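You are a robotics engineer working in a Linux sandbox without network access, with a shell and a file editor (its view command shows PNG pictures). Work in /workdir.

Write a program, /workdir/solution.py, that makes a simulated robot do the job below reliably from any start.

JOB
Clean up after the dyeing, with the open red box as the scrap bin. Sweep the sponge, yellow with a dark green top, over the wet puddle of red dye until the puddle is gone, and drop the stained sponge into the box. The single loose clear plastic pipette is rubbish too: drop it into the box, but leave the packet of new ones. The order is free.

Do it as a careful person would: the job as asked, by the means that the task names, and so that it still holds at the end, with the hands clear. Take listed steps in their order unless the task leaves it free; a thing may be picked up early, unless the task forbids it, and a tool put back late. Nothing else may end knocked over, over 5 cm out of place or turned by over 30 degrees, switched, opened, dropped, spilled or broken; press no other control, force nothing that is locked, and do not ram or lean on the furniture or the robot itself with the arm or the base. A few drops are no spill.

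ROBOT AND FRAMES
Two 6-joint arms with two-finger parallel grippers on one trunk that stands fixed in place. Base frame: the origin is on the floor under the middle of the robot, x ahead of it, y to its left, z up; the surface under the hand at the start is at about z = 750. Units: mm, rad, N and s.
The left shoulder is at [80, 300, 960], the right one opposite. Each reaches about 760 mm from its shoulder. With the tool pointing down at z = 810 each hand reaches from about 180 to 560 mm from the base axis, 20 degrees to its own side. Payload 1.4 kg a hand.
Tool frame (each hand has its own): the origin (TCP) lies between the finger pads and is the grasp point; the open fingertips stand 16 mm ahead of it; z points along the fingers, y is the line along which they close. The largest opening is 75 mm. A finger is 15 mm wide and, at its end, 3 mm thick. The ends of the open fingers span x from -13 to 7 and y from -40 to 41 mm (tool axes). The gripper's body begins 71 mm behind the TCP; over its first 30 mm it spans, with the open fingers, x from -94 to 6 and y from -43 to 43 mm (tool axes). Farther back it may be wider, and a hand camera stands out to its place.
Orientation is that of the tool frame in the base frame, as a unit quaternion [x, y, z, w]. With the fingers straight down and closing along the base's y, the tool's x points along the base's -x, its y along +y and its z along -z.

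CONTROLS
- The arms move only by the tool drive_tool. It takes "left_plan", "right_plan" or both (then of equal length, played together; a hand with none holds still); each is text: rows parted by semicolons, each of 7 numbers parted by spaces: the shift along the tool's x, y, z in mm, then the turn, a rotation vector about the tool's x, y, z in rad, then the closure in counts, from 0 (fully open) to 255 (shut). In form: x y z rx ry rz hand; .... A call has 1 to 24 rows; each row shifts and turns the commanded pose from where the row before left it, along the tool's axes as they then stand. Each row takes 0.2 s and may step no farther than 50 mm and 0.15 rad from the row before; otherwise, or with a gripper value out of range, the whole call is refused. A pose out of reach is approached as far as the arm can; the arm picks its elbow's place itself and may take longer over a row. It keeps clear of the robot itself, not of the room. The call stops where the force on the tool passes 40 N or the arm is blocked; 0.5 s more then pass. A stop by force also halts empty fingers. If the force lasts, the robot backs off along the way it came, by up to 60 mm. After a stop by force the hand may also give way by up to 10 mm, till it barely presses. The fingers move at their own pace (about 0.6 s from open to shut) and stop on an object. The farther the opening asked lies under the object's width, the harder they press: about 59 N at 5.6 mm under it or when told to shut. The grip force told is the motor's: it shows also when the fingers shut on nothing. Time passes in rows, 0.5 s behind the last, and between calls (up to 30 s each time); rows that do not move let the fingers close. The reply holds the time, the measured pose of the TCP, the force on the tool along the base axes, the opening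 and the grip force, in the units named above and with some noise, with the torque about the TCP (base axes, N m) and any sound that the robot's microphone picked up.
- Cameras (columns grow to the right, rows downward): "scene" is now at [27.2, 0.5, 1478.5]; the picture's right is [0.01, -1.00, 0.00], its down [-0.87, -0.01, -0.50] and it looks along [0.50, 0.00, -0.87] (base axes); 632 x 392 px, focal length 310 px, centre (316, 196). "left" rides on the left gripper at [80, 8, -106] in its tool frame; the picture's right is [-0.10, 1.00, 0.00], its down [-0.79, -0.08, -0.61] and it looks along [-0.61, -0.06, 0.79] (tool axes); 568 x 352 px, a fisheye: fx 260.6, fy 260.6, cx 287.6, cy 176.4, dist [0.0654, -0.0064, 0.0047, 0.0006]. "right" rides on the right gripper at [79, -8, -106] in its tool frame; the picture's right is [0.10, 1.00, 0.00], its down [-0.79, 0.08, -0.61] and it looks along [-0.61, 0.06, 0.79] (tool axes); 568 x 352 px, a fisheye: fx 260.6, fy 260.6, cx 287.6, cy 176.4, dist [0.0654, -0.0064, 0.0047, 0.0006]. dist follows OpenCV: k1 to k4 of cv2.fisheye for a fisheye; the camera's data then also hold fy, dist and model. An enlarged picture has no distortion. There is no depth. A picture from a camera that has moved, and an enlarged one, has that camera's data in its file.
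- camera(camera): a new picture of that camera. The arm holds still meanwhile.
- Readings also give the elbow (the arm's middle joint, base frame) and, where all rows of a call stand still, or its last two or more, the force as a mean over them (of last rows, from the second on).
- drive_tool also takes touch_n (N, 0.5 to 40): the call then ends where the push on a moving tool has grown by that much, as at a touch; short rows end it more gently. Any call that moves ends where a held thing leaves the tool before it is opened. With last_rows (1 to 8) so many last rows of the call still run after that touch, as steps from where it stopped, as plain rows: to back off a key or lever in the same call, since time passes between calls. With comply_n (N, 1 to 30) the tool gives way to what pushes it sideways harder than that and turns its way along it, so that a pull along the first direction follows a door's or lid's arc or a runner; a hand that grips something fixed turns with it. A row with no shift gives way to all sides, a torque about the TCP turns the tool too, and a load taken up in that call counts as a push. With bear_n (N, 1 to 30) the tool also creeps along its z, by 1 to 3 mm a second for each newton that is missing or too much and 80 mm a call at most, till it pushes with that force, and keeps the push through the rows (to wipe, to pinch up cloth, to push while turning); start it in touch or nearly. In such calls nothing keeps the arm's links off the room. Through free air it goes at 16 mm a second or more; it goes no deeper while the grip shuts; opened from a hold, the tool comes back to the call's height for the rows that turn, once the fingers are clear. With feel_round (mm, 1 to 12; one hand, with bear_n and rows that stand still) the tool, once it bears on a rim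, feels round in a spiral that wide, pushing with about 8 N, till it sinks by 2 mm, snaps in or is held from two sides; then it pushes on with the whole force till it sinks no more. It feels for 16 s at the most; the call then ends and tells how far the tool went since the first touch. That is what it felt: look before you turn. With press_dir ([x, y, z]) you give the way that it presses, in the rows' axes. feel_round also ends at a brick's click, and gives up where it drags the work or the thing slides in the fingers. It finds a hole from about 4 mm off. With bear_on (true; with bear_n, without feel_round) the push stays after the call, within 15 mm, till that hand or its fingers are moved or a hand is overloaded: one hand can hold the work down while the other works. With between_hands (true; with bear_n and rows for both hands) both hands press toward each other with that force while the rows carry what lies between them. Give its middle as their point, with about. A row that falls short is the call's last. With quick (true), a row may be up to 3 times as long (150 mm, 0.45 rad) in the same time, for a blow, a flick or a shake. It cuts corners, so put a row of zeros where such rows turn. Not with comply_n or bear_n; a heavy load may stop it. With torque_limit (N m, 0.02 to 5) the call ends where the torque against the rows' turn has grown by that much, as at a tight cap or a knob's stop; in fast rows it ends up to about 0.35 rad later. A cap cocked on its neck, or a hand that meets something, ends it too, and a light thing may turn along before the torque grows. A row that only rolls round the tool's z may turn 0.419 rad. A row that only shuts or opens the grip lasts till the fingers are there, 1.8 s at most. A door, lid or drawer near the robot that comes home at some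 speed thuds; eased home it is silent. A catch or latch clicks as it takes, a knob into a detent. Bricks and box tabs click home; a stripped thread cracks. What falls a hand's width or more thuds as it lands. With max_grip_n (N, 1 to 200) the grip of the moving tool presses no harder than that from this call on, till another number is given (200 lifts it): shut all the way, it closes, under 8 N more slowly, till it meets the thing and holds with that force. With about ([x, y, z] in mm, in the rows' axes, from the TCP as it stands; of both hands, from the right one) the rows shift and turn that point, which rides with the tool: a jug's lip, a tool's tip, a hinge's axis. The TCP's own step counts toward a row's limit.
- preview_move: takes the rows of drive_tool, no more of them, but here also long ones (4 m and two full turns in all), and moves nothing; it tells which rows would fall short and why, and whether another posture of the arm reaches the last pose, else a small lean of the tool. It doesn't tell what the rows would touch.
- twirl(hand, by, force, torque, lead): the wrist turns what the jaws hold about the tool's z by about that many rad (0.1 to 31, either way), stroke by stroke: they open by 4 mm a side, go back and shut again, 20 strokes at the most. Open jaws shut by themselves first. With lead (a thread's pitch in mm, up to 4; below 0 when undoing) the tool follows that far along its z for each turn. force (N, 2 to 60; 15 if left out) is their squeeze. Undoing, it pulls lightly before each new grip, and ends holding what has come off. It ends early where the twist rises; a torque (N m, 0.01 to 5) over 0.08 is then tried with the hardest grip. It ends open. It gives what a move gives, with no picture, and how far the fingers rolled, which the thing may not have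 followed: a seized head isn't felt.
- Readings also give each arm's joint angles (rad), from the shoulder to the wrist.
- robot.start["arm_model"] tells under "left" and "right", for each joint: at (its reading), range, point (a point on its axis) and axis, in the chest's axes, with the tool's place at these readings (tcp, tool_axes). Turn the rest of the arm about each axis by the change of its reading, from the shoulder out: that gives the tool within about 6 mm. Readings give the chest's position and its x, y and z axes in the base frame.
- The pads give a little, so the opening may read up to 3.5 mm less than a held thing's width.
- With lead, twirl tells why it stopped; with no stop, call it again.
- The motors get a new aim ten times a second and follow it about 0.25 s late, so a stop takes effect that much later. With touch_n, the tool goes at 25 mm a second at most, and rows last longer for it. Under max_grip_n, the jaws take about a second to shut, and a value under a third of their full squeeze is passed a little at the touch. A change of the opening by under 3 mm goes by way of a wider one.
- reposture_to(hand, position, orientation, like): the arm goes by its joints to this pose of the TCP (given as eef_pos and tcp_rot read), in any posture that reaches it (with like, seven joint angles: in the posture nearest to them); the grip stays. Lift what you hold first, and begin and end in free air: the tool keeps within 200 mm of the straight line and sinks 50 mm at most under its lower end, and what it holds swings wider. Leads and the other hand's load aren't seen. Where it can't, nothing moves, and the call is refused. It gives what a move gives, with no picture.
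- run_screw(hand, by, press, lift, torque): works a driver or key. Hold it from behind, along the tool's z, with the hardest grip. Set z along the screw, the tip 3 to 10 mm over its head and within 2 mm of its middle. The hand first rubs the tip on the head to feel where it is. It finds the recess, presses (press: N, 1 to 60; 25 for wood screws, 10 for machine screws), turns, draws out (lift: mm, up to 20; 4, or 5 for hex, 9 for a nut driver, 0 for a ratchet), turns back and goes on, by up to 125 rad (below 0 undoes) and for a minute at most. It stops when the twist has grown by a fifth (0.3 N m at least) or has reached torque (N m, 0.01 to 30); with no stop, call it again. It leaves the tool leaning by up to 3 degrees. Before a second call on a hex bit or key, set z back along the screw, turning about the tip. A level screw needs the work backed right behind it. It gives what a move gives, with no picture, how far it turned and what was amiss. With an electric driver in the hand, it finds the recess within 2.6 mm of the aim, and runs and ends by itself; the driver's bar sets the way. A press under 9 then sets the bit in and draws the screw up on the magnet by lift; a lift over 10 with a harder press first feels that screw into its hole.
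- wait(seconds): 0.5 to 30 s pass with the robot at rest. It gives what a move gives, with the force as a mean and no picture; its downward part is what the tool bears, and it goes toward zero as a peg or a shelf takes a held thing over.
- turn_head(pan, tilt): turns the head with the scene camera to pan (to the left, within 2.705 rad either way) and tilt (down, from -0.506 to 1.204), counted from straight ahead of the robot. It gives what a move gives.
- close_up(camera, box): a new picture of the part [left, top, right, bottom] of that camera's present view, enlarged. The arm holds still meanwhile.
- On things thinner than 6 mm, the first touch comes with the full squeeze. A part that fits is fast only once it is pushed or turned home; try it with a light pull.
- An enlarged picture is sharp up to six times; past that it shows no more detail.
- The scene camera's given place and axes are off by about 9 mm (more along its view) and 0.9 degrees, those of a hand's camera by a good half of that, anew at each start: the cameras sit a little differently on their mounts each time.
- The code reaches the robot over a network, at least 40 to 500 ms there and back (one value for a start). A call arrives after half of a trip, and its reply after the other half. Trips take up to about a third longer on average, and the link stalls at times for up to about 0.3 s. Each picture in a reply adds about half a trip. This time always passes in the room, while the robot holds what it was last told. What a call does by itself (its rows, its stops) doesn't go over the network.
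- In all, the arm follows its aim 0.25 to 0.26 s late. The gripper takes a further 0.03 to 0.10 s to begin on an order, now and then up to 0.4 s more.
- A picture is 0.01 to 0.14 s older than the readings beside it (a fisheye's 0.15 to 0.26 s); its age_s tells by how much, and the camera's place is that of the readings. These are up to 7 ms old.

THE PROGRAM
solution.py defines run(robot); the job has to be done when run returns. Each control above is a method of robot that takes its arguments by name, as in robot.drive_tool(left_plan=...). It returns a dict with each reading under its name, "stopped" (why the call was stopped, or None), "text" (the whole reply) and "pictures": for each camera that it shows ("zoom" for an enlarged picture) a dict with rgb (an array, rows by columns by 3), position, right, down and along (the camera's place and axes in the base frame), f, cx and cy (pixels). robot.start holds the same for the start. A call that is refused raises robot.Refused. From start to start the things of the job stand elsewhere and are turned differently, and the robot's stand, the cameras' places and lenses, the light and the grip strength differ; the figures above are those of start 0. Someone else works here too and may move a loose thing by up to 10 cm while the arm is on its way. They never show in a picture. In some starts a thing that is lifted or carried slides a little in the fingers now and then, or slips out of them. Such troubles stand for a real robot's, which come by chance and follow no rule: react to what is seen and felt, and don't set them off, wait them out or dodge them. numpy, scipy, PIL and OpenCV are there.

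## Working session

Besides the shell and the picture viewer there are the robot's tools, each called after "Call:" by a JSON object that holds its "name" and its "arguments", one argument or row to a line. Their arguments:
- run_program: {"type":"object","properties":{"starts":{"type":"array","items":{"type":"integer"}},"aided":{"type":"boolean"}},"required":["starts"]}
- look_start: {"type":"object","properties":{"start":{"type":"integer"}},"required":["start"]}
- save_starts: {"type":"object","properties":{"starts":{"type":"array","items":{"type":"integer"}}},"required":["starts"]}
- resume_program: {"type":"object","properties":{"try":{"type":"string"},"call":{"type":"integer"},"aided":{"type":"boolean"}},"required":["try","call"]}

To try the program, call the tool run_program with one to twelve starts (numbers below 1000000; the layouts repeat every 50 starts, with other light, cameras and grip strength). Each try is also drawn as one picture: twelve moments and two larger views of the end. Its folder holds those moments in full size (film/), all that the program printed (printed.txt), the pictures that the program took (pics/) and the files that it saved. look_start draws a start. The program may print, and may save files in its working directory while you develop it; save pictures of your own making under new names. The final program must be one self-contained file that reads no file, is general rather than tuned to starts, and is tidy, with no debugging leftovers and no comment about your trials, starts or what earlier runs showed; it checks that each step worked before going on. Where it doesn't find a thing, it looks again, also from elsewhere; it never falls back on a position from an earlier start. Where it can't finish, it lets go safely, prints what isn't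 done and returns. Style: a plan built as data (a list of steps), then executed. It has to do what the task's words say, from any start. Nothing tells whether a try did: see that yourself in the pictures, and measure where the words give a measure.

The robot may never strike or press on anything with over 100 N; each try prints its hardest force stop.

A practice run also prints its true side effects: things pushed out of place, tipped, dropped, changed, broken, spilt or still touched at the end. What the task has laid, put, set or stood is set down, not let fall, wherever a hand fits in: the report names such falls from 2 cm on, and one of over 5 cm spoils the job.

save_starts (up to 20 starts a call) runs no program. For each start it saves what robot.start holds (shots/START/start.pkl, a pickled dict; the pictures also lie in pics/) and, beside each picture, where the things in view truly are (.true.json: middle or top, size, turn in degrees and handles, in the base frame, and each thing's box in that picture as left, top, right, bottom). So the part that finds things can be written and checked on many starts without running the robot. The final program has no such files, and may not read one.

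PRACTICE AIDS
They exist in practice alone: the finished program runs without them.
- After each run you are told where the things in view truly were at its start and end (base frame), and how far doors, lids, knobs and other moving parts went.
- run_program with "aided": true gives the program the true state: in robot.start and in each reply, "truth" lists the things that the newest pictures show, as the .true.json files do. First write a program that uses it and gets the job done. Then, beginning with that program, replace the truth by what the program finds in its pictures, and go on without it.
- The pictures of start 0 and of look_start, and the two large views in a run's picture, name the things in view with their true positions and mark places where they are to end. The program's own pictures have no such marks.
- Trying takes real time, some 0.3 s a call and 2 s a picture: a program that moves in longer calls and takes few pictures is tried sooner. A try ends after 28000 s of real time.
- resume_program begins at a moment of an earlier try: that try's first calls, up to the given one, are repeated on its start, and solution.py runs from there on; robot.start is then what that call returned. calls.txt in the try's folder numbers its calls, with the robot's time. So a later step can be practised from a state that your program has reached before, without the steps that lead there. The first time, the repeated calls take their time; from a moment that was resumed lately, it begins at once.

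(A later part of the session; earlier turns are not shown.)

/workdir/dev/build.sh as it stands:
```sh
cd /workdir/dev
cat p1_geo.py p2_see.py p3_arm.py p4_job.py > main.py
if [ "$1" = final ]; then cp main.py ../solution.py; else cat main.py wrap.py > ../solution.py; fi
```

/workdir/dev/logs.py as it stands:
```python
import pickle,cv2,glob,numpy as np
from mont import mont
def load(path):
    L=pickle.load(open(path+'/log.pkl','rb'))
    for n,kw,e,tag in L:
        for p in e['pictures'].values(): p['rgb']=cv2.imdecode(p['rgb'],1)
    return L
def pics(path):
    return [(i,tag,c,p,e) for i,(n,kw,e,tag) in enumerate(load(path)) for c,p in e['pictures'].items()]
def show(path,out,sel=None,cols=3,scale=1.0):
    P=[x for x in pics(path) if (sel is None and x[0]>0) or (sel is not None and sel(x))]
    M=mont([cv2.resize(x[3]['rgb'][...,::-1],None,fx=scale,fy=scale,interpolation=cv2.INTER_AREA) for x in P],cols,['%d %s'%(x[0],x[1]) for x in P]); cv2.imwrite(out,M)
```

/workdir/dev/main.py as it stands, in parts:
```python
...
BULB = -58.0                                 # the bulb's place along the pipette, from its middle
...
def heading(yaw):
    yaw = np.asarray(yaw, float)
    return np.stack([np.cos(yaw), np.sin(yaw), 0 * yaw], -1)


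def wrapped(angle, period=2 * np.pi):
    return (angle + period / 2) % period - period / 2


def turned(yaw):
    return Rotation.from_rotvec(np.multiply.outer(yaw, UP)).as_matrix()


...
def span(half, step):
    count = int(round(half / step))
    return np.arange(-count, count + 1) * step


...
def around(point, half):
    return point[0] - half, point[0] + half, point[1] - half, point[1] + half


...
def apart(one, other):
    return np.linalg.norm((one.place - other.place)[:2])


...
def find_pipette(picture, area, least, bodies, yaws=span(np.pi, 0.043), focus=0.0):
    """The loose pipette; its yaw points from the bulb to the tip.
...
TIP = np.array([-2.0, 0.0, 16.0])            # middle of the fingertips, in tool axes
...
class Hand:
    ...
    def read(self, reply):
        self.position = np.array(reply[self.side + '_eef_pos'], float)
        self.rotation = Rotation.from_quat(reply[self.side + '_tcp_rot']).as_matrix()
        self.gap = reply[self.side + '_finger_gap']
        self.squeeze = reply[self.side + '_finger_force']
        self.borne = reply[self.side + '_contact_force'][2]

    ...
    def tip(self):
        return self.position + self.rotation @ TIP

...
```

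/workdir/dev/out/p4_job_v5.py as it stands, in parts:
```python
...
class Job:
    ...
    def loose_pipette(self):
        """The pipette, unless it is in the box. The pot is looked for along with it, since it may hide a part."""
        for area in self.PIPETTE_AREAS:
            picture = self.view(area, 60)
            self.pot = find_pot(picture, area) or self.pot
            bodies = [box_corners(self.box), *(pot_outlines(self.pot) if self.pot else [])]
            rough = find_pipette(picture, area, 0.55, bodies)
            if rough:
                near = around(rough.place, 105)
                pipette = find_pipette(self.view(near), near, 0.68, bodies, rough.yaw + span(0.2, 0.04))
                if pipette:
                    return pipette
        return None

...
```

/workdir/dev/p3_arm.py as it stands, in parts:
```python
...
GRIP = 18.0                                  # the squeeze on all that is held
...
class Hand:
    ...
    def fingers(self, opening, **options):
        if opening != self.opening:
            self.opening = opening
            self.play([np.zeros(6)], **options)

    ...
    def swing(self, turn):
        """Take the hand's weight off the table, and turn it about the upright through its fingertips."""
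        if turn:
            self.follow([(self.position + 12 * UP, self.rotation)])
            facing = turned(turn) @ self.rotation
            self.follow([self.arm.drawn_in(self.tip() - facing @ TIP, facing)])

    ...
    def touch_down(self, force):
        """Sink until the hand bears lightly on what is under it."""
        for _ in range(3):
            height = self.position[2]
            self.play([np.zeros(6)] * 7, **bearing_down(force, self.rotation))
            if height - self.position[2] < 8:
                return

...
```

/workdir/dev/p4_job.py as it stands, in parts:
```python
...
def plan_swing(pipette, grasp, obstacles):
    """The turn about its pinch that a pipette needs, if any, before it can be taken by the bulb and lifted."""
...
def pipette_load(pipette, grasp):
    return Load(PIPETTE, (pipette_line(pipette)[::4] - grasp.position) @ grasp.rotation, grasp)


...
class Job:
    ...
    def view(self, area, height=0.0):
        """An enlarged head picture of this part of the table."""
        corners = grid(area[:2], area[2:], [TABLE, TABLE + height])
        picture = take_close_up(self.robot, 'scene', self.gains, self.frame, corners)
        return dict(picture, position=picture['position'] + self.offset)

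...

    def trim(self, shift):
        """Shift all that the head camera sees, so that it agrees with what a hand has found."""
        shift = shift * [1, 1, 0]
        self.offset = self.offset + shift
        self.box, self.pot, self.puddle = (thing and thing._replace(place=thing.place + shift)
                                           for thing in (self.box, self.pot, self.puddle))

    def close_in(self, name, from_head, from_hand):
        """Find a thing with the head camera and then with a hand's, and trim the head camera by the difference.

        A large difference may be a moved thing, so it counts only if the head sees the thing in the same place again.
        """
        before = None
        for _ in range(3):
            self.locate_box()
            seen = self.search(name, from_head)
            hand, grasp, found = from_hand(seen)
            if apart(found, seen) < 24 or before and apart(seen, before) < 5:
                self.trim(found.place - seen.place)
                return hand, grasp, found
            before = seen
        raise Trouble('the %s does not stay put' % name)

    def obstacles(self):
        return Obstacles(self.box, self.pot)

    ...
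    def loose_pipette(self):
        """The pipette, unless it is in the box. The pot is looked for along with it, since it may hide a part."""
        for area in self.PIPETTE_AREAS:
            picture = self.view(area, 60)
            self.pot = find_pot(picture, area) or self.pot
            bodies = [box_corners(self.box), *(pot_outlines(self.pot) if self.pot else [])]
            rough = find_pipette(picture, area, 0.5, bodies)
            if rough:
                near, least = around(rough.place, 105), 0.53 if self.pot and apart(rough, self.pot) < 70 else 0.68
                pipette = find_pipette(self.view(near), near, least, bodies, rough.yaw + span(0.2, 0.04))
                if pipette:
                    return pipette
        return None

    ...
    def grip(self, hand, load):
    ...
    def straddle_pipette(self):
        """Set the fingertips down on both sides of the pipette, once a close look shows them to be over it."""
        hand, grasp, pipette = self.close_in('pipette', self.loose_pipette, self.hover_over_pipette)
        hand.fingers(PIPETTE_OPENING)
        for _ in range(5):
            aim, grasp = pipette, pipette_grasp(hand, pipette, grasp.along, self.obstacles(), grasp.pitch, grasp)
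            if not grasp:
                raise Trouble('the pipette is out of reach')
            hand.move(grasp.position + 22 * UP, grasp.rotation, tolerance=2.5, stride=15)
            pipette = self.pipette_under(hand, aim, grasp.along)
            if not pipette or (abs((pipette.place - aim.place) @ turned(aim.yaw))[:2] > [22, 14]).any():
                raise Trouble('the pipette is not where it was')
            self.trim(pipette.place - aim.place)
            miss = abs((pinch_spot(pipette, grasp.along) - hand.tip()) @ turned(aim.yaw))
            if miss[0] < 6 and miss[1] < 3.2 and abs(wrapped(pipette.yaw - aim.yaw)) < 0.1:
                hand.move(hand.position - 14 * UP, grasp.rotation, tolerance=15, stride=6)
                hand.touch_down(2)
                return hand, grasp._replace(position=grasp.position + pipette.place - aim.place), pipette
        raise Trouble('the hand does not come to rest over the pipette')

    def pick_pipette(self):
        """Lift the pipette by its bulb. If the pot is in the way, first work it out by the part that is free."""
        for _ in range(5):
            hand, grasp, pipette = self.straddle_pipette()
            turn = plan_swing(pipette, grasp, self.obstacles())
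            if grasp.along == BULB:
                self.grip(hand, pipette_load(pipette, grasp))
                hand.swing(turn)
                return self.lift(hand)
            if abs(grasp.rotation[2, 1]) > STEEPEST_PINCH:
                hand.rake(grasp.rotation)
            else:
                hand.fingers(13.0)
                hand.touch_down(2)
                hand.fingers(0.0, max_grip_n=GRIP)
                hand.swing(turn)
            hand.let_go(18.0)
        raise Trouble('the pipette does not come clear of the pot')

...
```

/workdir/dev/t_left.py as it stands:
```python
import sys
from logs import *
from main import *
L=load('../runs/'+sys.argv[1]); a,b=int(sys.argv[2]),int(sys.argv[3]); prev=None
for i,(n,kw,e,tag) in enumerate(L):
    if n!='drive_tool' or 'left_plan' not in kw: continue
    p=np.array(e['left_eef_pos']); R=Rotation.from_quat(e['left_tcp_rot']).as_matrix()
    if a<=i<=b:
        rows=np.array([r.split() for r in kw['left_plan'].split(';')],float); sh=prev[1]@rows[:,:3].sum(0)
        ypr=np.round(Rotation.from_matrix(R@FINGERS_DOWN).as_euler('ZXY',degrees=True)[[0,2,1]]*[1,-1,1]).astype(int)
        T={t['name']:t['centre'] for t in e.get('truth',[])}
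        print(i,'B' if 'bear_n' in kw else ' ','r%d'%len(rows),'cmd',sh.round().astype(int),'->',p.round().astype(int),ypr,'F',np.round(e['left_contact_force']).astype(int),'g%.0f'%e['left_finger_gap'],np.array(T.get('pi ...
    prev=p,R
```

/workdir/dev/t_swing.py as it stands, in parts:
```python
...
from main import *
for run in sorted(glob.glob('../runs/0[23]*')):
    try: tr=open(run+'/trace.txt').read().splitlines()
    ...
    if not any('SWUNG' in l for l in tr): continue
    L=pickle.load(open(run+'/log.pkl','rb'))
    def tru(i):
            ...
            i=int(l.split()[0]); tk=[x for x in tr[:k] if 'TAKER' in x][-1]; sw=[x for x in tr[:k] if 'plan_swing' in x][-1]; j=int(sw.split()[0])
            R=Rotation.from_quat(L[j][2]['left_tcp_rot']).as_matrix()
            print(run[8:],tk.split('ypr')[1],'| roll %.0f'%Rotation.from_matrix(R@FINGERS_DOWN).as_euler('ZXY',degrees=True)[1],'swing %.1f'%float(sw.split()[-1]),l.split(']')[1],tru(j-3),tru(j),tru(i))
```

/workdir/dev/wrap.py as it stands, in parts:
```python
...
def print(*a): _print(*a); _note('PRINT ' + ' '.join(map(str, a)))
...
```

Call:
{"name": "resume_program", "arguments": {
  "try": "032_start172",
  "call": 67,
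  "aided": true
}}

```text
start 172: the program ran to its end; ended at 1194 s after 435 calls; force stops 9, the hardest at 40 N; side effects: mat was pushed out of place; mat is still touched; picture: runs/034_start172/film.png
truly, at the start (base frame, mm): sponge middle [577.0, -32.0, 766.0]; gift box middle [758.0, -71.0, 798.0], turned 66.0 degrees; pipette middle [594.0, 262.0, 758.0], turned 33.0 degrees; spice mould middle [525.0, 425.0, 760.0], turned -90.0 degrees; place mat middle [577.0, 299.0, 751.0], turned -90.0 degrees; wooden wick holder middle [598.0, 285.0, 752.0], turned 38.0 degrees; square glass middle [610.0, 351.0, 780.0], turned -93.0 degrees; melting pot middle [588.0, 168.0, 773.0], turned -89.0 degrees; paper cup middle [642.0, 439.0, 796.0], turned 108.0 degrees; long candle wick middle [682.0, 334.0, 757.0], turned -85.0 degrees; short candle wick middle [780.0, -305.0, 756.0], turned 6.0 degrees; short candle wick middle [780.0, -280.0, 756.0], turned 3.0 degrees; short candle wick middle [780.0, -254.0, 756.0], turned 0.0 degrees; candle tin middle [750.0, -480.0, 773.0], turned -90.0 degrees; wooden wick holder middle [790.0, -365.0, 751.0], turned -2.0 degrees; taper candle middle [813.0, 247.0, 962.0], turned -90.0 degrees
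truly, at the end (base frame, mm): sponge middle [577.0, -32.0, 766.0]; gift box middle [758.0, -71.0, 798.0], turned 66.0 degrees; pipette middle [558.0, 245.0, 754.0], turned 33.0 degrees; wooden wick holder middle [550.0, 317.0, 752.0], turned 38.0 degrees; place mat middle [528.0, 331.0, 751.0], turned -91.0 degrees; melting pot middle [538.0, 201.0, 773.0], turned -90.0 degrees; long candle wick middle [633.0, 366.0, 757.0], turned -86.0 degrees; square glass middle [554.0, 388.0, 780.0], turned -96.0 degrees; paper cup middle [594.0, 471.0, 796.0], turned 107.0 degrees; candlestick middle [813.0, 247.0, 818.0], turned -60.0 degrees; spice mould middle [477.0, 459.0, 760.0], turned -91.0 degrees; leaf mould middle [808.0, 415.0, 755.0], turned -50.0 degrees; taper candle middle [813.0, 247.0, 962.0], turned -90.0 degrees; christmas mould middle [804.0, 467.0, 778.0], turned -104.0 degrees; dye sachet middle [877.0, 311.0, 752.0], turned -104.0 degrees; oval dish middle [817.0, 484.0, 770.0], turned -100.0 degrees
find the box: done
drop the pipette into the box: the left hand was stopped: stopped in row 4 (left hand): the force on the tool passed its limit at 40 N (the readings are from after the stop); the commanded pose is now the measured one
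drop the pipette into the box: the left hand was stopped: stopped in row 6 (left hand): the force on the tool passed its limit at 40 N (the readings are from after the stop); the commanded pose is now the measured one
drop the pipette into the box: the left hand was stopped: stopped in row 6 (left hand): the force on the tool passed its limit at 40 N (the readings are from after the stop); the commanded pose is now the measured one
drop the pipette into the box: the left hand was stopped: stopped in row 6 (left hand): the force on the tool passed its limit at 40 N (the readings are from after the stop); the commanded pose is now the measured one
drop the pipette into the box: the pipette is not where it was
drop the pipette into the box: the left hand was stopped: stopped in row 6 (left hand): the force on the tool passed its limit at 40 N (the readings are from after the stop); the commanded pose is now the measured one
drop the pipette into the box: the pipette is not to be seen
drop the pipette into the box: the left hand was stopped: stopped in row 1 (left hand): the force on the tool passed its limit at 40 N (the readings are from after the stop); the commanded pose is now the measured one
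drop the pipette into the box: NOT DONE
```

```bash
cd /workdir/dev; head -50 ../runs/034_start172/trace.txt | cut -c1-130; sed -i 's/np.array(T.get(.gift box.,\[0\])).astype(int)\[:2\]/np.array(T.get("place mat",[0])).astype(int)[:2]/' t_left.py; python3 t_left.py 034_start172 10 75
```

```text
5 t161 camera_mount [  75.5   11.2 -106.8]
7 t163 camera_mount [  76.1   -8.2 -104.7]
8 t163 find_box [732.2 -72.5 798.5] yaw 68 s 0.792 
8 t163 PRINT find the box: done
9 t163 find_box [732.2 -72.6 798.5] yaw 68 s 0.786 
10 t163 find_pot [598.9 157.8 750. ] yaw 2 s 0.544 
10 t163 find_pipette [581.9 205.  756.3] yaw 34 s 0.677 
11 t163 find_pipette [581.4 204.6 756.3] yaw 35 s 0.684 
11 t163 TAKER left [630. 244. 765.] ypr[ 35.  12. -18.] cost 126 along 68
17 t188 find_pipette [622.7 221.6 756.3] yaw 28 s 0.773 
23 t199 find_box [732.  -72.8 798.5] yaw 68 s 0.787 
24 t199 find_pot [598.8 157.5 750. ] yaw 2 s 0.546 
24 t199 find_pipette [581.7 204.9 756.3] yaw 35 s 0.676 
25 t199 find_pipette [581.2 204.5 756.3] yaw 34 s 0.692 
25 t199 TAKER left [630. 244. 765.] ypr[ 34.  12. -18.] cost 126 along 68
31 t221 find_pipette [622.6 221.6 756.3] yaw 28 s 0.704 
37 t234 find_pipette [617.8 222.9 756.3] yaw 29 s 0.653 
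45 t244 find_pipette [619.4 224.1 756.3] yaw 29 s 0.680 
47 t250 plan_swing -0.4
60 t270 SWUNG at [670. 278. 779.] gap 0.3
66 t282 find_box [770.5 -52.7 798.5] yaw 68 s 0.786 
67 t282 find_pot [636.7 177.7 750. ] yaw 2 s 0.535 
67 t282 find_pipette [619.3 224.4 756.3] yaw 35 s 0.662 
68 t282 find_pipette [619.6 224.6 756.3] yaw 34 s 0.678 
68 t282 TAKER left [667. 264. 764.] ypr[ 34.  18. -24.] cost 161 along 68
73 t305 find_pipette [618.5 224.1 756.3] yaw 28 s 0.751 
78 t316 find_pipette [619.7 221.4 756.3] yaw 28 s 0.680 
80 t322 plan_swing -0.4
87 t335 STOP stopped in row 4 (left hand): the force on the tool passed its limit at 40 N (the readings are from after the stop); 
87 t335 PRINT drop the pipette into the box: the left hand was stopped: stopped in row 4 (left hand): the force on the tool passed
91 t343 find_box [770.6 -56.1 798.5] yaw 68 s 0.786 
92 t343 find_pot [639.4 174.4 750. ] yaw 3 s 0.540 
92 t343 find_pipette [622.6 220.7 756.3] yaw 35 s 0.652 
93 t343 find_pipette [622.3 220.6 756.3] yaw 35 s 0.680 
93 t343 TAKER left [668. 259. 764.] ypr[ 35.  24. -21.] cost 171 along 68
98 t365 find_pipette [624.7 222.8 756.3] yaw 29 s 0.777 
103 t376 find_pipette [621.4 222.9 756.3] yaw 30 s 0.667 
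109 t385 find_pipette [622.9 223.1 756.3] yaw 29 s 0.703 
111 t391 plan_swing -0.4
120 t407 SWUNG at [705. 260. 809.] gap 0.0
126 t418 find_box [771.1 -53.7 798.5] yaw 68 s 0.787 
127 t418 find_pot [632.5 181.1 750. ] yaw 1 s 0.555 
127 t418 find_pipette [615.2 230.6 756.3] yaw 35 s 0.650 
128 t418 find_pipette [615.6 230.9 756.3] yaw 35 s 0.703 
128 t418 TAKER left [654. 264. 765.] ypr[ 35.  18. -21.] cost 149 along 57
133 t442 find_pipette [614.3 230.6 756.3] yaw 29 s 0.702 
138 t453 find_pipette [612.2 228.7 756.3] yaw 29 s 0.653 
140 t459 plan_swing -0.4
152 t478 SWUNG at [680. 256. 796.] gap 0.0
153 t480 STOP stopped in row 1 (left hand): the force on the tool passed its limit at 40 N (the readings are from after the stop);Traceback (most recent call last):
  File "/workdir/dev/t_left.py", line 9, in <module>
    rows=np.array([r.split() for r in kw['left_plan'].split(';')],float); sh=prev[1]@rows[:,:3].sum(0)
                                                                             ~~~~^^^
TypeError: 'NoneType' object is not subscriptable
```

View /workdir/runs/034_start172/film.png

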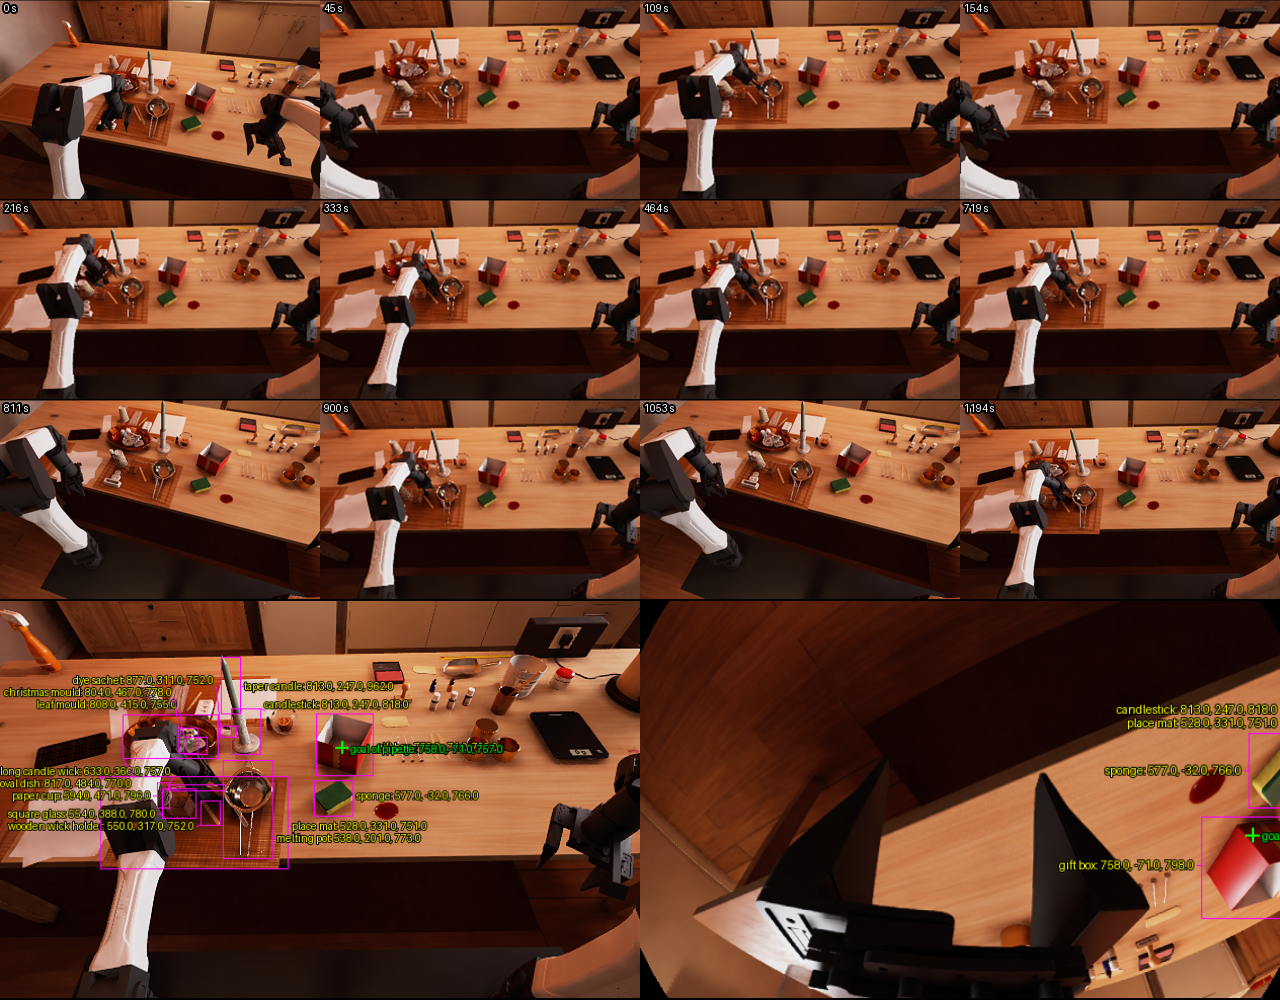

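```bash
cd /workdir/dev; sed -i 's/    if a<=i<=b:/    if a<=i<=b and prev:/' t_left.py; python3 t_left.py 034_start172 32 122 | cut -c1-125; cut -c1-110 ../runs/034_start172/trace.txt | grep -E 'STOP|SWUNG'
```

```text
32   r1 cmd [0 0 0] -> [609 252 863] [ 34  13 -19] F [8 1 2] g27 [611 216 757] [579 298] 
33   r7 cmd [ 56   3 -82] -> [670 255 793] [ 29  24 -24] F [-7  0  1] g27 [611 216 757] [579 298] 
34   r1 cmd [ 2  0 -8] -> [674 254 787] [ 28  24 -24] F [ 3 -1  0] g27 [611 216 757] [579 298] 
35   r1 cmd [-2  1 -1] -> [673 255 785] [ 28  24 -24] F [-16   0   2] g27 [611 216 757] [579 298] 
38   r1 cmd [-6  1  0] -> [670 256 779] [ 29  24 -24] F [13  0 -1] g27 [611 216 757] [579 298] 
39   r1 cmd [-3  1  7] -> [667 256 779] [ 29  24 -24] F [10  1 -2] g27 [611 216 757] [579 298] 
40   r1 cmd [0 0 6] -> [662 257 783] [ 29  23 -23] F [10  1 -1] g27 [611 216 757] [579 298] 
41   r1 cmd [5 0 3] -> [669 257 790] [ 29  25 -24] F [11  0 -3] g27 [611 216 757] [579 298] 
42   r1 cmd [-1  0 -3] -> [668 257 791] [ 29  24 -24] F [4 0 0] g27 [611 216 757] [579 298] 
43   r1 cmd [-1  0 -5] -> [670 257 791] [ 29  25 -24] F [3 0 0] g27 [611 216 757] [579 298] 
46   r3 cmd [  0   0 -14] -> [669 256 780] [ 29  24 -24] F [5 0 1] g27 [611 216 757] [579 298] 
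47 B r7 cmd [0 0 0] -> [671 256 777] [ 29  24 -24] F [-2  0  4] g27 [611 216 757] [579 298] 
48   r1 cmd [ 0  0 14] -> [669 257 778] [ 29  24 -24] F [ 5 -1  0] g27 [611 216 757] [579 298] 
49   r1 cmd [ 2 -1 13] -> [668 256 780] [ 29  23 -24] F [-5  0 -1] g27 [611 216 757] [579 298] 
50   r1 cmd [ 3  0 12] -> [670 255 787] [ 29  24 -24] F [-4  0 -1] g27 [611 216 757] [579 298] 
51   r1 cmd [1 1 4] -> [671 255 791] [ 29  24 -24] F [-6  0 -1] g27 [611 216 757] [579 298] 
52   r1 cmd [0 0 0] -> [671 256 793] [ 29  24 -24] F [ 6  0 -2] g0 [611 216 757] [579 298] 
53   r1 cmd [ 4 -8 -1] -> [681 251 809] [ 28  26 -25] F [-11   1   1] g0 [611 216 757] [579 298] 
54   r1 cmd [ -6  -3 -18] -> [672 247 786] [ 29  23 -24] F [-14  -1   1] g0 [611 216 757] [579 298] 
55   r1 cmd [2 1 3] -> [675 247 789] [ 29  24 -24] F [-11   0   2] g0 [611 216 757] [579 298] 
56   r1 cmd [0 1 2] -> [673 248 784] [ 29  23 -24] F [ 7  0 -1] g0 [611 216 757] [579 298] 
57   r1 cmd [2 0 7] -> [672 248 783] [ 29  23 -24] F [-8  0  0] g0 [611 216 757] [579 298] 
58   r1 cmd [3 1 8] -> [675 249 792] [ 29  24 -24] F [ 1  0 -1] g0 [611 216 757] [579 298] 
59 B r7 cmd [0 0 0] -> [680 249 786] [ 29  25 -25] F [-4  0  2] g0 [611 216 757] [579 298] 
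60 B r6 cmd [-15  27  -2] -> [670 278 779] [ 29  26 -12] F [-9  0  1] g0 [611 216 757] [579 298] 
61   r1 cmd [0 0 0] -> [667 278 776] [ 29  25 -11] F [-12   1   2] g17 [611 217 757] [579 298] 
63   r3 cmd [-9  0 55] -> [654 278 814] [ 29  24 -10] F [10  0 -1] g17 [611 217 757] [579 298] 
64   r5 cmd [-13   1  87] -> [640 280 900] [ 29  26 -11] F [-5  0 -2] g17 [611 217 757] [579 298] 
65   r16 cmd [-375  144  -66] -> [272 452 933] [35  0  0] F [3 2 0] g17 [611 217 757] [579 298] 
69   r16 cmd [ 358 -153 -111] -> [632 276 907] [ 35  19 -24] F [-14   0  -3] g17 [611 217 757] [579 298] 
70   r1 cmd [0 0 0] -> [632 275 908] [ 35  18 -24] F [-2  0 -1] g75 [611 217 757] [579 298] 
71   r3 cmd [  1  -1 -58] -> [634 274 852] [ 35  18 -24] F [3 2 1] g75 [611 217 757] [579 298] 
74   r1 cmd [0 0 0] -> [632 272 849] [ 34  18 -24] F [-5  1 -2] g30 [611 217 757] [579 298] 
75   r5 cmd [ 36 -13 -64] -> [669 260 784] [ 29  21 -24] F [-8  0  0] g27 [611 217 757] [579 298] 
76   r1 cmd [ 0 -1  1] -> [671 259 785] [ 29  21 -24] F [5 1 0] g27 [611 217 757] [579 298] 
79   r3 cmd [  0   0 -14] -> [674 259 782] [ 28  22 -25] F [0 0 2] g27 [611 217 757] [579 298] 
80 B r7 cmd [0 0 0] -> [674 258 776] [ 28  22 -25] F [-7  0  5] g27 [611 216 757] [579 298] 
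81   r1 cmd [ 0  0 14] -> [676 257 786] [ 28  22 -24] F [-16  -1   1] g27 [611 216 757] [579 298] 
82   r1 cmd [-1  1  4] -> [672 258 788] [ 28  21 -24] F [-15   0   1] g27 [611 216 757] [579 298] 
83   r1 cmd [0 0 0] -> [669 257 773] [ 29  19 -23] F [4 1 1] g0 [611 216 758] [579 298] 
84   r2 cmd [10 -7 17] -> [677 250 792] [ 28  21 -24] F [ 2  1 -1] g0 [611 216 757] [579 298] 
85 B r7 cmd [0 0 0] -> [680 250 776] [ 28  21 -24] F [1 0 0] g0 [611 216 757] [579 298] 
86 B r7 cmd [0 0 0] -> [681 250 771] [ 28  22 -25] F [6 1 5] g0 [613 216 757] [581 297] 
87 B r6 cmd [-15  27  -2] -> [685 249 770] [ 27  22 -24] F [-31   1   2] g0 [613 216 757] [581 297] stopped in row 4 (left ha
88   r3 cmd [-9  1 55] -> [682 250 836] [ 26  25 -25] F [13  0 -1] g0 [613 216 757] [581 297] 
89   r4 cmd [-25   1  63] -> [658 251 894] [ 27  23 -24] F [-11   0  -2] g0 [613 216 757] [581 297] 
90   r17 cmd [-388  171  -96] -> [274 449 932] [35  0 -1] F [ 5  1 -1] g0 [613 216 757] [581 297] 
94   r16 cmd [ 357 -167 -107] -> [630 270 906] [ 35  25 -21] F [1 0 0] g0 [613 216 757] [581 297] 
95   r1 cmd [0 0 0] -> [630 268 906] [ 35  25 -21] F [1 1 2] g75 [613 216 757] [581 297] 
96   r3 cmd [  2  -7 -57] -> [634 261 853] [ 35  24 -21] F [-2  1  2] g75 [613 216 757] [581 297] 
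99   r1 cmd [0 0 0] -> [633 260 850] [ 35  24 -21] F [-2  1  0] g27 [613 216 757] [581 297] 
100   r6 cmd [ 41   0 -64] -> [674 254 785] [ 29  24 -24] F [-16   1   2] g27 [613 216 757] [581 297] 
101   r1 cmd [0 2 1] -> [675 255 787] [ 29  24 -24] F [-6  0  0] g27 [613 216 757] [581 297] 
104   r1 cmd [-4  2 -1] -> [672 258 779] [ 29  24 -24] F [12 -1  1] g27 [613 216 757] [581 297] 
105   r1 cmd [-1  0  5] -> [670 257 779] [ 29  24 -24] F [11  0 -2] g27 [613 216 757] [581 297] 
106   r1 cmd [0 0 6] -> [665 258 780] [ 30  23 -23] F [15  0 -3] g27 [613 216 757] [581 297] 
107   r1 cmd [ 5 -1  6] -> [670 259 788] [ 30  24 -24] F [ 6  0 -2] g27 [613 216 757] [581 297] 
110   r3 cmd [  0   0 -14] -> [671 258 779] [ 30  25 -24] F [-2  0  1] g27 [613 216 757] [581 297] 
111 B r7 cmd [0 0 0] -> [676 258 778] [ 29  26 -25] F [8 1 4] g27 [613 216 757] [581 297] 
112   r1 cmd [ 0  0 14] -> [673 258 780] [ 30  24 -24] F [-13   0   1] g27 [613 216 757] [581 297] 
113   r1 cmd [ 3  0 12] -> [679 258 794] [ 30  24 -24] F [7 0 1] g27 [613 216 757] [581 297] 
114   r1 cmd [0 0 0] -> [678 258 792] [ 30  24 -24] F [-6 -1  0] g0 [613 216 757] [581 297] 
115   r1 cmd [ 3 -8  0] -> [681 252 793] [ 30  24 -24] F [-1  1  1] g0 [613 216 757] [581 297] 
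116   r1 cmd [ 0 -3 -1] -> [681 247 790] [ 30  24 -24] F [-11   0   2] g0 [613 216 757] [581 297] 
117   r1 cmd [0 2 1] -> [682 250 791] [ 30  24 -24] F [11  0  0] g0 [613 216 757] [581 297] 
118 B r7 cmd [0 0 0] -> [682 248 776] [ 30  24 -24] F [2 0 1] g0 [613 216 757] [581 297] 
119 B r7 cmd [0 0 0] -> [683 248 772] [ 30  25 -24] F [2 1 4] g0 [613 216 757] [581 297] 
120 B r6 cmd [-16  27  -2] -> [705 260 809] [ 27  32 -18] F [-24   0   9] g0 [604 224 757] [572 306] 
121   r1 cmd [0 0 0] -> [700 258 802] [ 27  31 -18] F [-16  -1  -2] g18 [605 224 757] [573 305] 
60 t270 SWUNG at [670. 278. 779.] gap 0.3
87 t335 STOP stopped in row 4 (left hand): the force on the tool passed its limit at 40 N (the readings are fr
120 t407 SWUNG at [705. 260. 809.] gap 0.0
152 t478 SWUNG at [680. 256. 796.] gap 0.0
153 t480 STOP stopped in row 1 (left hand): the force on the tool passed its limit at 40 N (the readings are f
178 t540 SWUNG at [654. 268. 791.] gap 0.0
207 t608 STOP stopped in row 6 (left hand): the force on the tool passed its limit at 40 N (the readings are f
241 t681 STOP stopped in row 6 (left hand): the force on the tool passed its limit at 40 N (the readings are f
272 t748 STOP stopped in row 6 (left hand): the force on the tool passed its limit at 40 N (the readings are f
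331 t910 STOP stopped in row 6 (left hand): the force on the tool passed its limit at 40 N (the readings are f
358 t975 SWUNG at [666. 279. 799.] gap 0.0
359 t976 STOP stopped in row 1 (left hand): the force on the tool passed its limit at 40 N (the readings are f
408 t1138 SWUNG at [657. 286. 798.] gap 0.0
409 t1139 STOP stopped in row 1 (left hand): the force on the tool passed its limit at 40 N (the readings are 
434 t1194 STOP stopped in row 1 (left hand): the force on the tool passed its limit at 40 N (the readings are 
```

```bash
cd /workdir/dev; cat > t_swing2.py <<'E'
import sys,glob,pickle,numpy as np
from main import *
for run in sorted(glob.glob('../runs/0[23]*')):
    if '034' in run: continue
    try: tr=open(run+'/trace.txt').read().splitlines()
    except: continue
    if not any('SWUNG' in l for l in tr): continue
    L=pickle.load(open(run+'/log.pkl','rb'))
    for k,l in enumerate(tr):
        if 'SWUNG' in l:
            tk=[x for x in tr[:k] if 'TAKER' in x][-1]; al=float(tk.split()[-1]); sw=[x for x in tr[:k] if 'plan_swing' in x][-1]; j=int(sw.split()[0])
            fp=[x for x in tr[:k] if 'find_pipette [' in x][-1]; j0=int(fp.split()[0]); hy=float(fp.split('yaw')[1].split()[0]); heady=float([x for x in tr[:tr.index(tk)] if 'find_pipette [' in x][-1].split('yaw')[1].split()[0])
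            out=[]; ref=None
            for i in range(j0,j+1):
                e=L[i][2]; T={t['name']:t for t in e.get('truth',[])}
                if 'pipette' not in T: continue
                t=T['pipette']; y=np.radians(t['yaw']); p=np.array(t['centre'])+al*heading(y); R=Rotation.from_quat(e['left_tcp_rot']).as_matrix(); tip=np.array(e['left_eef_pos'])+R@TIP
                if ref is None: ref=p,tip,heading(y+np.pi/2)
                out.append('g%.0f:%+.0f/%+.0f,z%.0f'%(e['left_finger_gap'],(p-ref[0])@ref[2],(tip-ref[1])@ref[2],tip[2]-750))
            print(run[8:].replace('start',''),'dyaw %+.0f'%(hy-heady),'r%.0f'%np.degrees(R[2,1]),*out[1:])
E
python3 t_swing2.py
```

```text
Traceback (most recent call last):
  File "/workdir/dev/t_swing2.py", line 17, in <module>
    t=T['pipette']; y=np.radians(t['yaw']); p=np.array(t['centre'])+al*heading(y); R=Rotation.from_quat(e['left_tcp_rot']).as_matrix(); tip=np.array(e['left_eef_pos'])+R@TIP
                                                                                                        ~^^^^^^^^^^^^^^^^
KeyError: 'left_tcp_rot'
```

```bash
cd /workdir/dev; sed -i "s/if 'pipette' not in T: continue/if 'pipette' not in T or 'left_tcp_rot' not in e: continue/" t_swing2.py; python3 t_swing2.py
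```

```text
020_100 dyaw +2 r-3 g27:+0/-1,z3 g27:+0/-1,z3 g13:-11/-6,z3 g13:-11/-5,z3 g3:-12/-7,z3
020_119 dyaw +1 r-13 g27:+0/+0,z4 g13:+0/+1,z3 g13:+0/+1,z2 g4:+2/-1,z1
024_114 dyaw +0 r-7 g27:+0/-2,z8 g27:+0/-2,z7 g13:-3/-1,z6 g13:-3/-1,z5 g3:-3/-0,z5
024_133 dyaw +5 r-4 g27:+0/-3,z4 g13:-5/-5,z3 g13:-5/-5,z3 g4:-8/-5,z3
027_123 dyaw -3 r-13 g27:+0/-3,z10 g13:-2/-3,z8 g13:-2/-3,z8 g4:-6/-4,z7
028_152 dyaw +2 r-7 g27:+0/-2,z5 g27:+0/-2,z2 g13:-1/-1,z1 g13:-1/-1,z1 g6:-3/-1,z1
028_163 dyaw +1 r-16 g27:+0/-0,z14 g13:+0/+0,z12 g13:+0/-0,z12 g3:-5/-2,z12
028_165 dyaw +0 r-4 g27:+0/-2,z5 g27:+0/-2,z5 g13:-4/-0,z5 g13:-4/-1,z5 g3:-5/+0,z4
028_166 dyaw +3 r-10 g27:+0/-1,z5 g27:+0/-1,z3 g13:-5/-0,z2 g13:-5/-0,z2 g5:-3/-2,z2
029_170 dyaw -1 r-12 g27:+0/+0,z6 g13:-1/+1,z5 g13:-1/+1,z4 g4:-2/+0,z4
030_154 dyaw +0 r-4 g27:+0/-1,z3 g27:+0/-1,z3 g13:-4/+0,z3 g13:-4/+0,z3 g3:-3/+1,z2
030_164 dyaw +2 r-10 g28:+0/-2,z7 g28:+0/-2,z6 g12:-4/-3,z6 g12:-4/-3,z5 g4:-6/-2,z5
030_173 dyaw -3 r-11 g27:+0/-4,z10 g13:-7/-3,z9 g13:-7/-3,z8 g3:-10/-3,z8
032_167 dyaw -1 r0 g27:+0/-0,z2 g13:+7/+2,z1 g13:+7/+2,z1 g4:+4/+3,z1
032_172 dyaw -6 r-25 g27:+0/-0,z11 g13:-1/-1,z8 g13:-1/-1,z8 g0:-10/-5,z9
032_184 dyaw +1 r-19 g27:+0/-0,z10 g13:-5/-3,z11 g13:-5/-4,z8 g3:-8/-4,z6
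```

```bash
cd /workdir/dev; cp p3_arm.bak33 p3_arm.py; cp p4_job.bak33 p4_job.py; python3 - <<'E'
def sub(f,a,b):
    s=open(f).read(); assert s.count(a)==1,(f,a); open(f,'w').write(s.replace(a,b))
sub('p4_job.py','''            rough = find_pipette(picture, area, 0.55, bodies)
            if rough:
                near = around(rough.place, 105)
                pipette = find_pipette(self.view(near), near, 0.68, bodies, rough.yaw + span(0.2, 0.04))
''','''            rough = find_pipette(picture, area, 0.5, bodies)
            if rough:
                near, least = around(rough.place, 105), 0.53 if self.pot and apart(rough, self.pot) < 70 else 0.68
                pipette = find_pipette(self.view(near), near, least, bodies, rough.yaw + span(0.2, 0.04))
''')
sub('p4_job.py','''    def trim(self, shift):
        """Shift all that the head camera sees, so that it agrees with what a hand has found."""
        shift = shift * [1, 1, 0]
        self.offset = self.offset + shift
        self.box, self.pot, self.puddle = (thing and thing._replace(place=thing.place + shift)
                                           for thing in (self.box, self.pot, self.puddle))
''','''    def trim(self, seen, found):
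        """Shift all that the head camera sees, so that a thing seen agrees with where a hand has found it.

        The pot also turns along with the thing, since the fingers have to pass close by it.
        """
        shift, turn = (found.place - seen.place) * [1, 1, 0], np.clip(wrapped(found.yaw - seen.yaw, np.pi), -0.15, 0.15)
        if self.pot:
            place = seen.place + turned(turn) @ (self.pot.place - seen.place)
            self.pot = self.pot._replace(place=place, yaw=self.pot.yaw + turn)
        self.offset = self.offset + shift
        self.box, self.pot, self.puddle = (thing and thing._replace(place=thing.place + shift)
                                           for thing in (self.box, self.pot, self.puddle))
''')
sub('p4_job.py','self.trim(found.place - seen.place)','self.trim(seen, found)')
sub('p4_job.py','self.trim(pipette.place - aim.place)','self.trim(aim, pipette)')
sub('p4_job.py','''            if grasp.along == BULB:
                self.grip(hand, pipette_load(pipette, grasp))
            else:
                hand.fingers(13.0)
                hand.touch_down(2)
                hand.fingers(0.0, max_grip_n=GRIP)
            hand.swing(plan_swing(pipette, grasp, self.obstacles()))
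''','''            if grasp.along == BULB:
                self.grip(hand, pipette_load(pipette, grasp))
            else:
                for opening in (14.0, 8.0):  # fingers that lean sideways rise from the table as they close
                    hand.fingers(opening)
                    hand.touch_down(2)
                hand.fingers(0.0, max_grip_n=GRIP)
            hand.swing(plan_swing(pipette, grasp, self.obstacles()))
''')
E
sh build.sh; awk 'length>120' main.py
```

```text
(no output)
```

Call:
{"name": "resume_program", "arguments": {
  "try": "032_start172",
  "call": 33,
  "aided": true
}}

```text
start 172: the program ran to its end; ended at 395 s after 144 calls; force stops 0; side effects: none; picture: runs/035_start172/film.png
truly, at the start (base frame, mm): sponge middle [577.0, -32.0, 766.0]; gift box middle [758.0, -71.0, 798.0], turned 66.0 degrees; pipette middle [594.0, 262.0, 758.0], turned 33.0 degrees; spice mould middle [525.0, 425.0, 760.0], turned -90.0 degrees; place mat middle [577.0, 299.0, 751.0], turned -90.0 degrees; wooden wick holder middle [598.0, 285.0, 752.0], turned 38.0 degrees; square glass middle [610.0, 351.0, 780.0], turned -93.0 degrees; melting pot middle [588.0, 168.0, 773.0], turned -89.0 degrees; paper cup middle [642.0, 439.0, 796.0], turned 108.0 degrees; long candle wick middle [682.0, 334.0, 757.0], turned -85.0 degrees; short candle wick middle [780.0, -305.0, 756.0], turned 6.0 degrees; short candle wick middle [780.0, -280.0, 756.0], turned 3.0 degrees; short candle wick middle [780.0, -254.0, 756.0], turned 0.0 degrees; candle tin middle [750.0, -480.0, 773.0], turned -90.0 degrees; wooden wick holder middle [790.0, -365.0, 751.0], turned -2.0 degrees; taper candle middle [813.0, 247.0, 962.0], turned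 -90.0 degrees
truly, at the end (base frame, mm): sponge middle [581.0, -26.0, 766.0]; gift box middle [758.0, -71.0, 798.0], turned 66.0 degrees; pipette middle [759.0, -65.0, 761.0], turned 18.0 degrees; spice mould middle [527.0, 421.0, 760.0], turned -90.0 degrees; square glass middle [611.0, 351.0, 780.0], turned -93.0 degrees; place mat middle [580.0, 295.0, 751.0], turned -90.0 degrees; paper cup middle [644.0, 436.0, 796.0], turned 108.0 degrees; paper towel middle [521.0, 694.0, 751.0], its own corners [[412.0, 583.0, 754.0], [628.0, 581.0, 753.0], [630.0, 806.0, 757.0], [414.0, 808.0, 754.0]], 100% lying open; wooden wick holder middle [602.0, 282.0, 752.0], turned 39.0 degrees; paper towel middle [531.0, 705.0, 750.0], its own corners [[471.0, 562.0, 750.0], [677.0, 652.0, 750.0], [591.0, 849.0, 752.0], [385.0, 759.0, 748.0]], 100% lying open; fragrance bottle cap middle [668.0, 501.0, 806.0], turned -97.0 degrees; fragrance bottle middle [668.0, 501.0, 780.0], turned -97.0 degrees
find the box: done
drop the pipette into the box: done
```

```bash
cd /workdir/dev; cut -c1-120 ../runs/035_start172/trace.txt | grep -v find_box | head -40; python3 t_left.py 035_start172 30 62 | cut -c1-110
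```

```text
5 t90 camera_mount [  75.5   11.2 -106.8]
7 t92 camera_mount [  76.2   -8.  -104.7]
8 t92 PRINT find the box: done
10 t92 find_pot [597.8 158.3 750. ] yaw 1 s 0.533 
10 t92 find_pipette [584.4 208.5 756.3] yaw 42 s 0.731 
11 t92 find_pipette [584.1 208.3 756.3] yaw 42 s 0.773 
11 t92 TAKER left [620. 246. 766.] ypr[ 42.  12. -15.] cost 95 along 57
17 t118 find_pipette [620.7 222.5 756.3] yaw 36 s 0.636 
22 t127 find_pot [597.8 158.3 750. ] yaw 1 s 0.530 
22 t127 find_pipette [584.2 208.2 756.3] yaw 42 s 0.718 
23 t127 find_pipette [583.7 207.8 756.3] yaw 42 s 0.770 
23 t127 TAKER left [619. 247. 766.] ypr[ 42.   9. -18.] cost 96 along 57
27 t147 find_pipette [618.9 221.2 756.3] yaw 36 s 0.736 
32 t156 find_pipette [616.1 223.7 756.3] yaw 36 s 0.591 
40 t168 find_pipette [618.8 226.7 756.3] yaw 36 s 0.671 
47 t183 plan_swing -0.5
49 t186 SWUNG at [633. 265. 782.] gap 3.0
56 t197 find_pot [633.9 179.7 750. ] yaw 2 s 0.518 
56 t197 find_pipette [565.1 247.6 756.3] yaw 12 s 0.895 
57 t197 find_pipette [561.5 246.9 756.3] yaw 12 s 0.887 
57 t197 plan_drop None
57 t197 TAKER left [496. 233. 764.] ypr[12. 27.  0.] cost 44 along -58
64 t222 find_pipette [566.5 236.3 756.3] yaw 8 s 0.701 
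69 t233 find_pipette [562.5 235.1 756.3] yaw 9 s 0.677 
71 t239 GRIP left [496. 225. 764.] ypr[ 8. 27.  0.] cost 5 along -58 at [504. 226. 774.]
72 t241    gap 11.3
72 t241 plan_swing 0.0
74 t245 plan_drop None
77 t247 plan_set_down [484. -55. 764.] ypr[-30.  27.   0.] cost 13 along 0
83 t263 LET GO pipette at [487. -58. 777.] gap 11.3 planned pts [545. -91. 770.]
85 t263    truth pipette [534.0, -64.0, 758.0] gift box [758.0, -71.0, 798.0]
93 t279 find_pot [638.4 165.9 750. ] yaw 3 s 0.523 
93 t279 find_pipette None
94 t279 find_pot None
94 t279 find_pipette [552.  -63.  756.3] yaw -27 s 0.843 
95 t279 find_pipette [550.7 -62.4 756.3] yaw -27 s 0.844 
95 t279 plan_drop None
95 t279 plan_drop [723. -85. 876.] ypr[18. 60.  0.] cost 0 along 0
95 t279 TAKER right [494. -33. 766.] ypr[-27.  15.   0.] cost 16 along -58
100 t308 find_pipette [538.7 -56.1 756.3] yaw -29 s 0.867 
30   r1 cmd [-3  5 -6] -> [658 255 788] [ 36  15 -24] F [5 0 1] g27 [609 218 758] [577 299] 
33   r1 cmd [-4  3 -1] -> [649 258 777] [ 36  14 -24] F [15  1  0] g27 [609 218 758] [577 300] 
34   r1 cmd [3 0 7] -> [650 259 779] [ 36  15 -24] F [ 2 -1 -1] g27 [609 218 758] [577 300] 
35   r1 cmd [4 0 8] -> [660 259 801] [ 35  17 -25] F [10  0  0] g27 [609 218 758] [577 300] 
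36   r1 cmd [ -4   0 -10] -> [657 259 794] [ 36  15 -24] F [5 0 0] g27 [609 218 758] [577 300] 
37   r1 cmd [-3  0 -8] -> [652 258 785] [ 36  15 -24] F [9 0 0] g27 [609 218 758] [577 300] 
38   r1 cmd [1 0 1] -> [651 258 783] [ 36  14 -24] F [-12   0   0] g27 [609 218 758] [577 300] 
41   r3 cmd [  0   0 -14] -> [656 259 775] [ 36  15 -24] F [5 0 2] g27 [609 218 758] [577 299] 
42 B r7 cmd [0 0 0] -> [656 259 774] [ 36  15 -25] F [6 0 5] g27 [609 218 758] [577 299] 
43   r1 cmd [0 0 0] -> [656 258 772] [ 36  15 -25] F [5 2 4] g14 [609 218 758] [577 299] 
44 B r7 cmd [0 0 0] -> [656 258 772] [ 36  15 -25] F [6 0 5] g14 [610 218 758] [578 299] 
45   r1 cmd [0 0 0] -> [656 258 770] [ 35  15 -25] F [-6  0  4] g8 [610 217 758] [578 299] 
46 B r7 cmd [0 0 0] -> [656 258 770] [ 36  15 -25] F [-1  2  6] g8 [611 217 758] [578 299] 
47   r1 cmd [0 0 0] -> [659 259 770] [ 35  16 -26] F [1 1 4] g3 [613 215 759] [578 299] 
48   r1 cmd [ 0  0 12] -> [659 259 770] [ 35  16 -26] F [0 0 2] g3 [613 215 758] [578 299] 
49   r4 cmd [-34   0   0] -> [633 265 782] [  6  18 -25] F [-13  -1   4] g3 [552 243 759] [578 299] 
50   r1 cmd [0 0 0] -> [625 262 770] [  7  16 -26] F [11  1  3] g18 [552 240 757] [578 299] 
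52   r3 cmd [-6  1 55] -> [617 263 819] [  7  15 -25] F [ 0  0 -1] g18 [552 240 757] [578 299] 
53   r5 cmd [-19   0  84] -> [598 263 903] [  7  16 -25] F [-7  0 -2] g18 [552 240 757] [578 299] 
54   r13 cmd [-292  206  -64] -> [275 453 935] [36  0  0] F [3 0 3] g18 [552 240 757] [578 299] 
58   r14 cmd [ 239 -154  -49] -> [453 225 893] [12 26  0] F [-4  2 -1] g18 [552 240 757] [578 299] 
59   r1 cmd [0 0 0] -> [456 224 894] [12 26  0] F [-2  1  0] g75 [552 240 757] [578 299] 
60   r3 cmd [  9   3 -42] -> [468 223 854] [12 27  0] F [ 5 -1  2] g75 [552 240 757] [578 299] 
61   r1 cmd [-3  4 -3] -> [462 228 848] [12 27  0] F [-5  0  0] g75 [552 240 757] [578 299] 
62   r1 cmd [ 2 -1  3] -> [462 228 849] [12 27  0] F [-1  0  0] g75 [552 240 757] [578 299] 
```

```bash
cd /workdir/dev; rm -f short; sh build.sh
```

```text
(no output)
```

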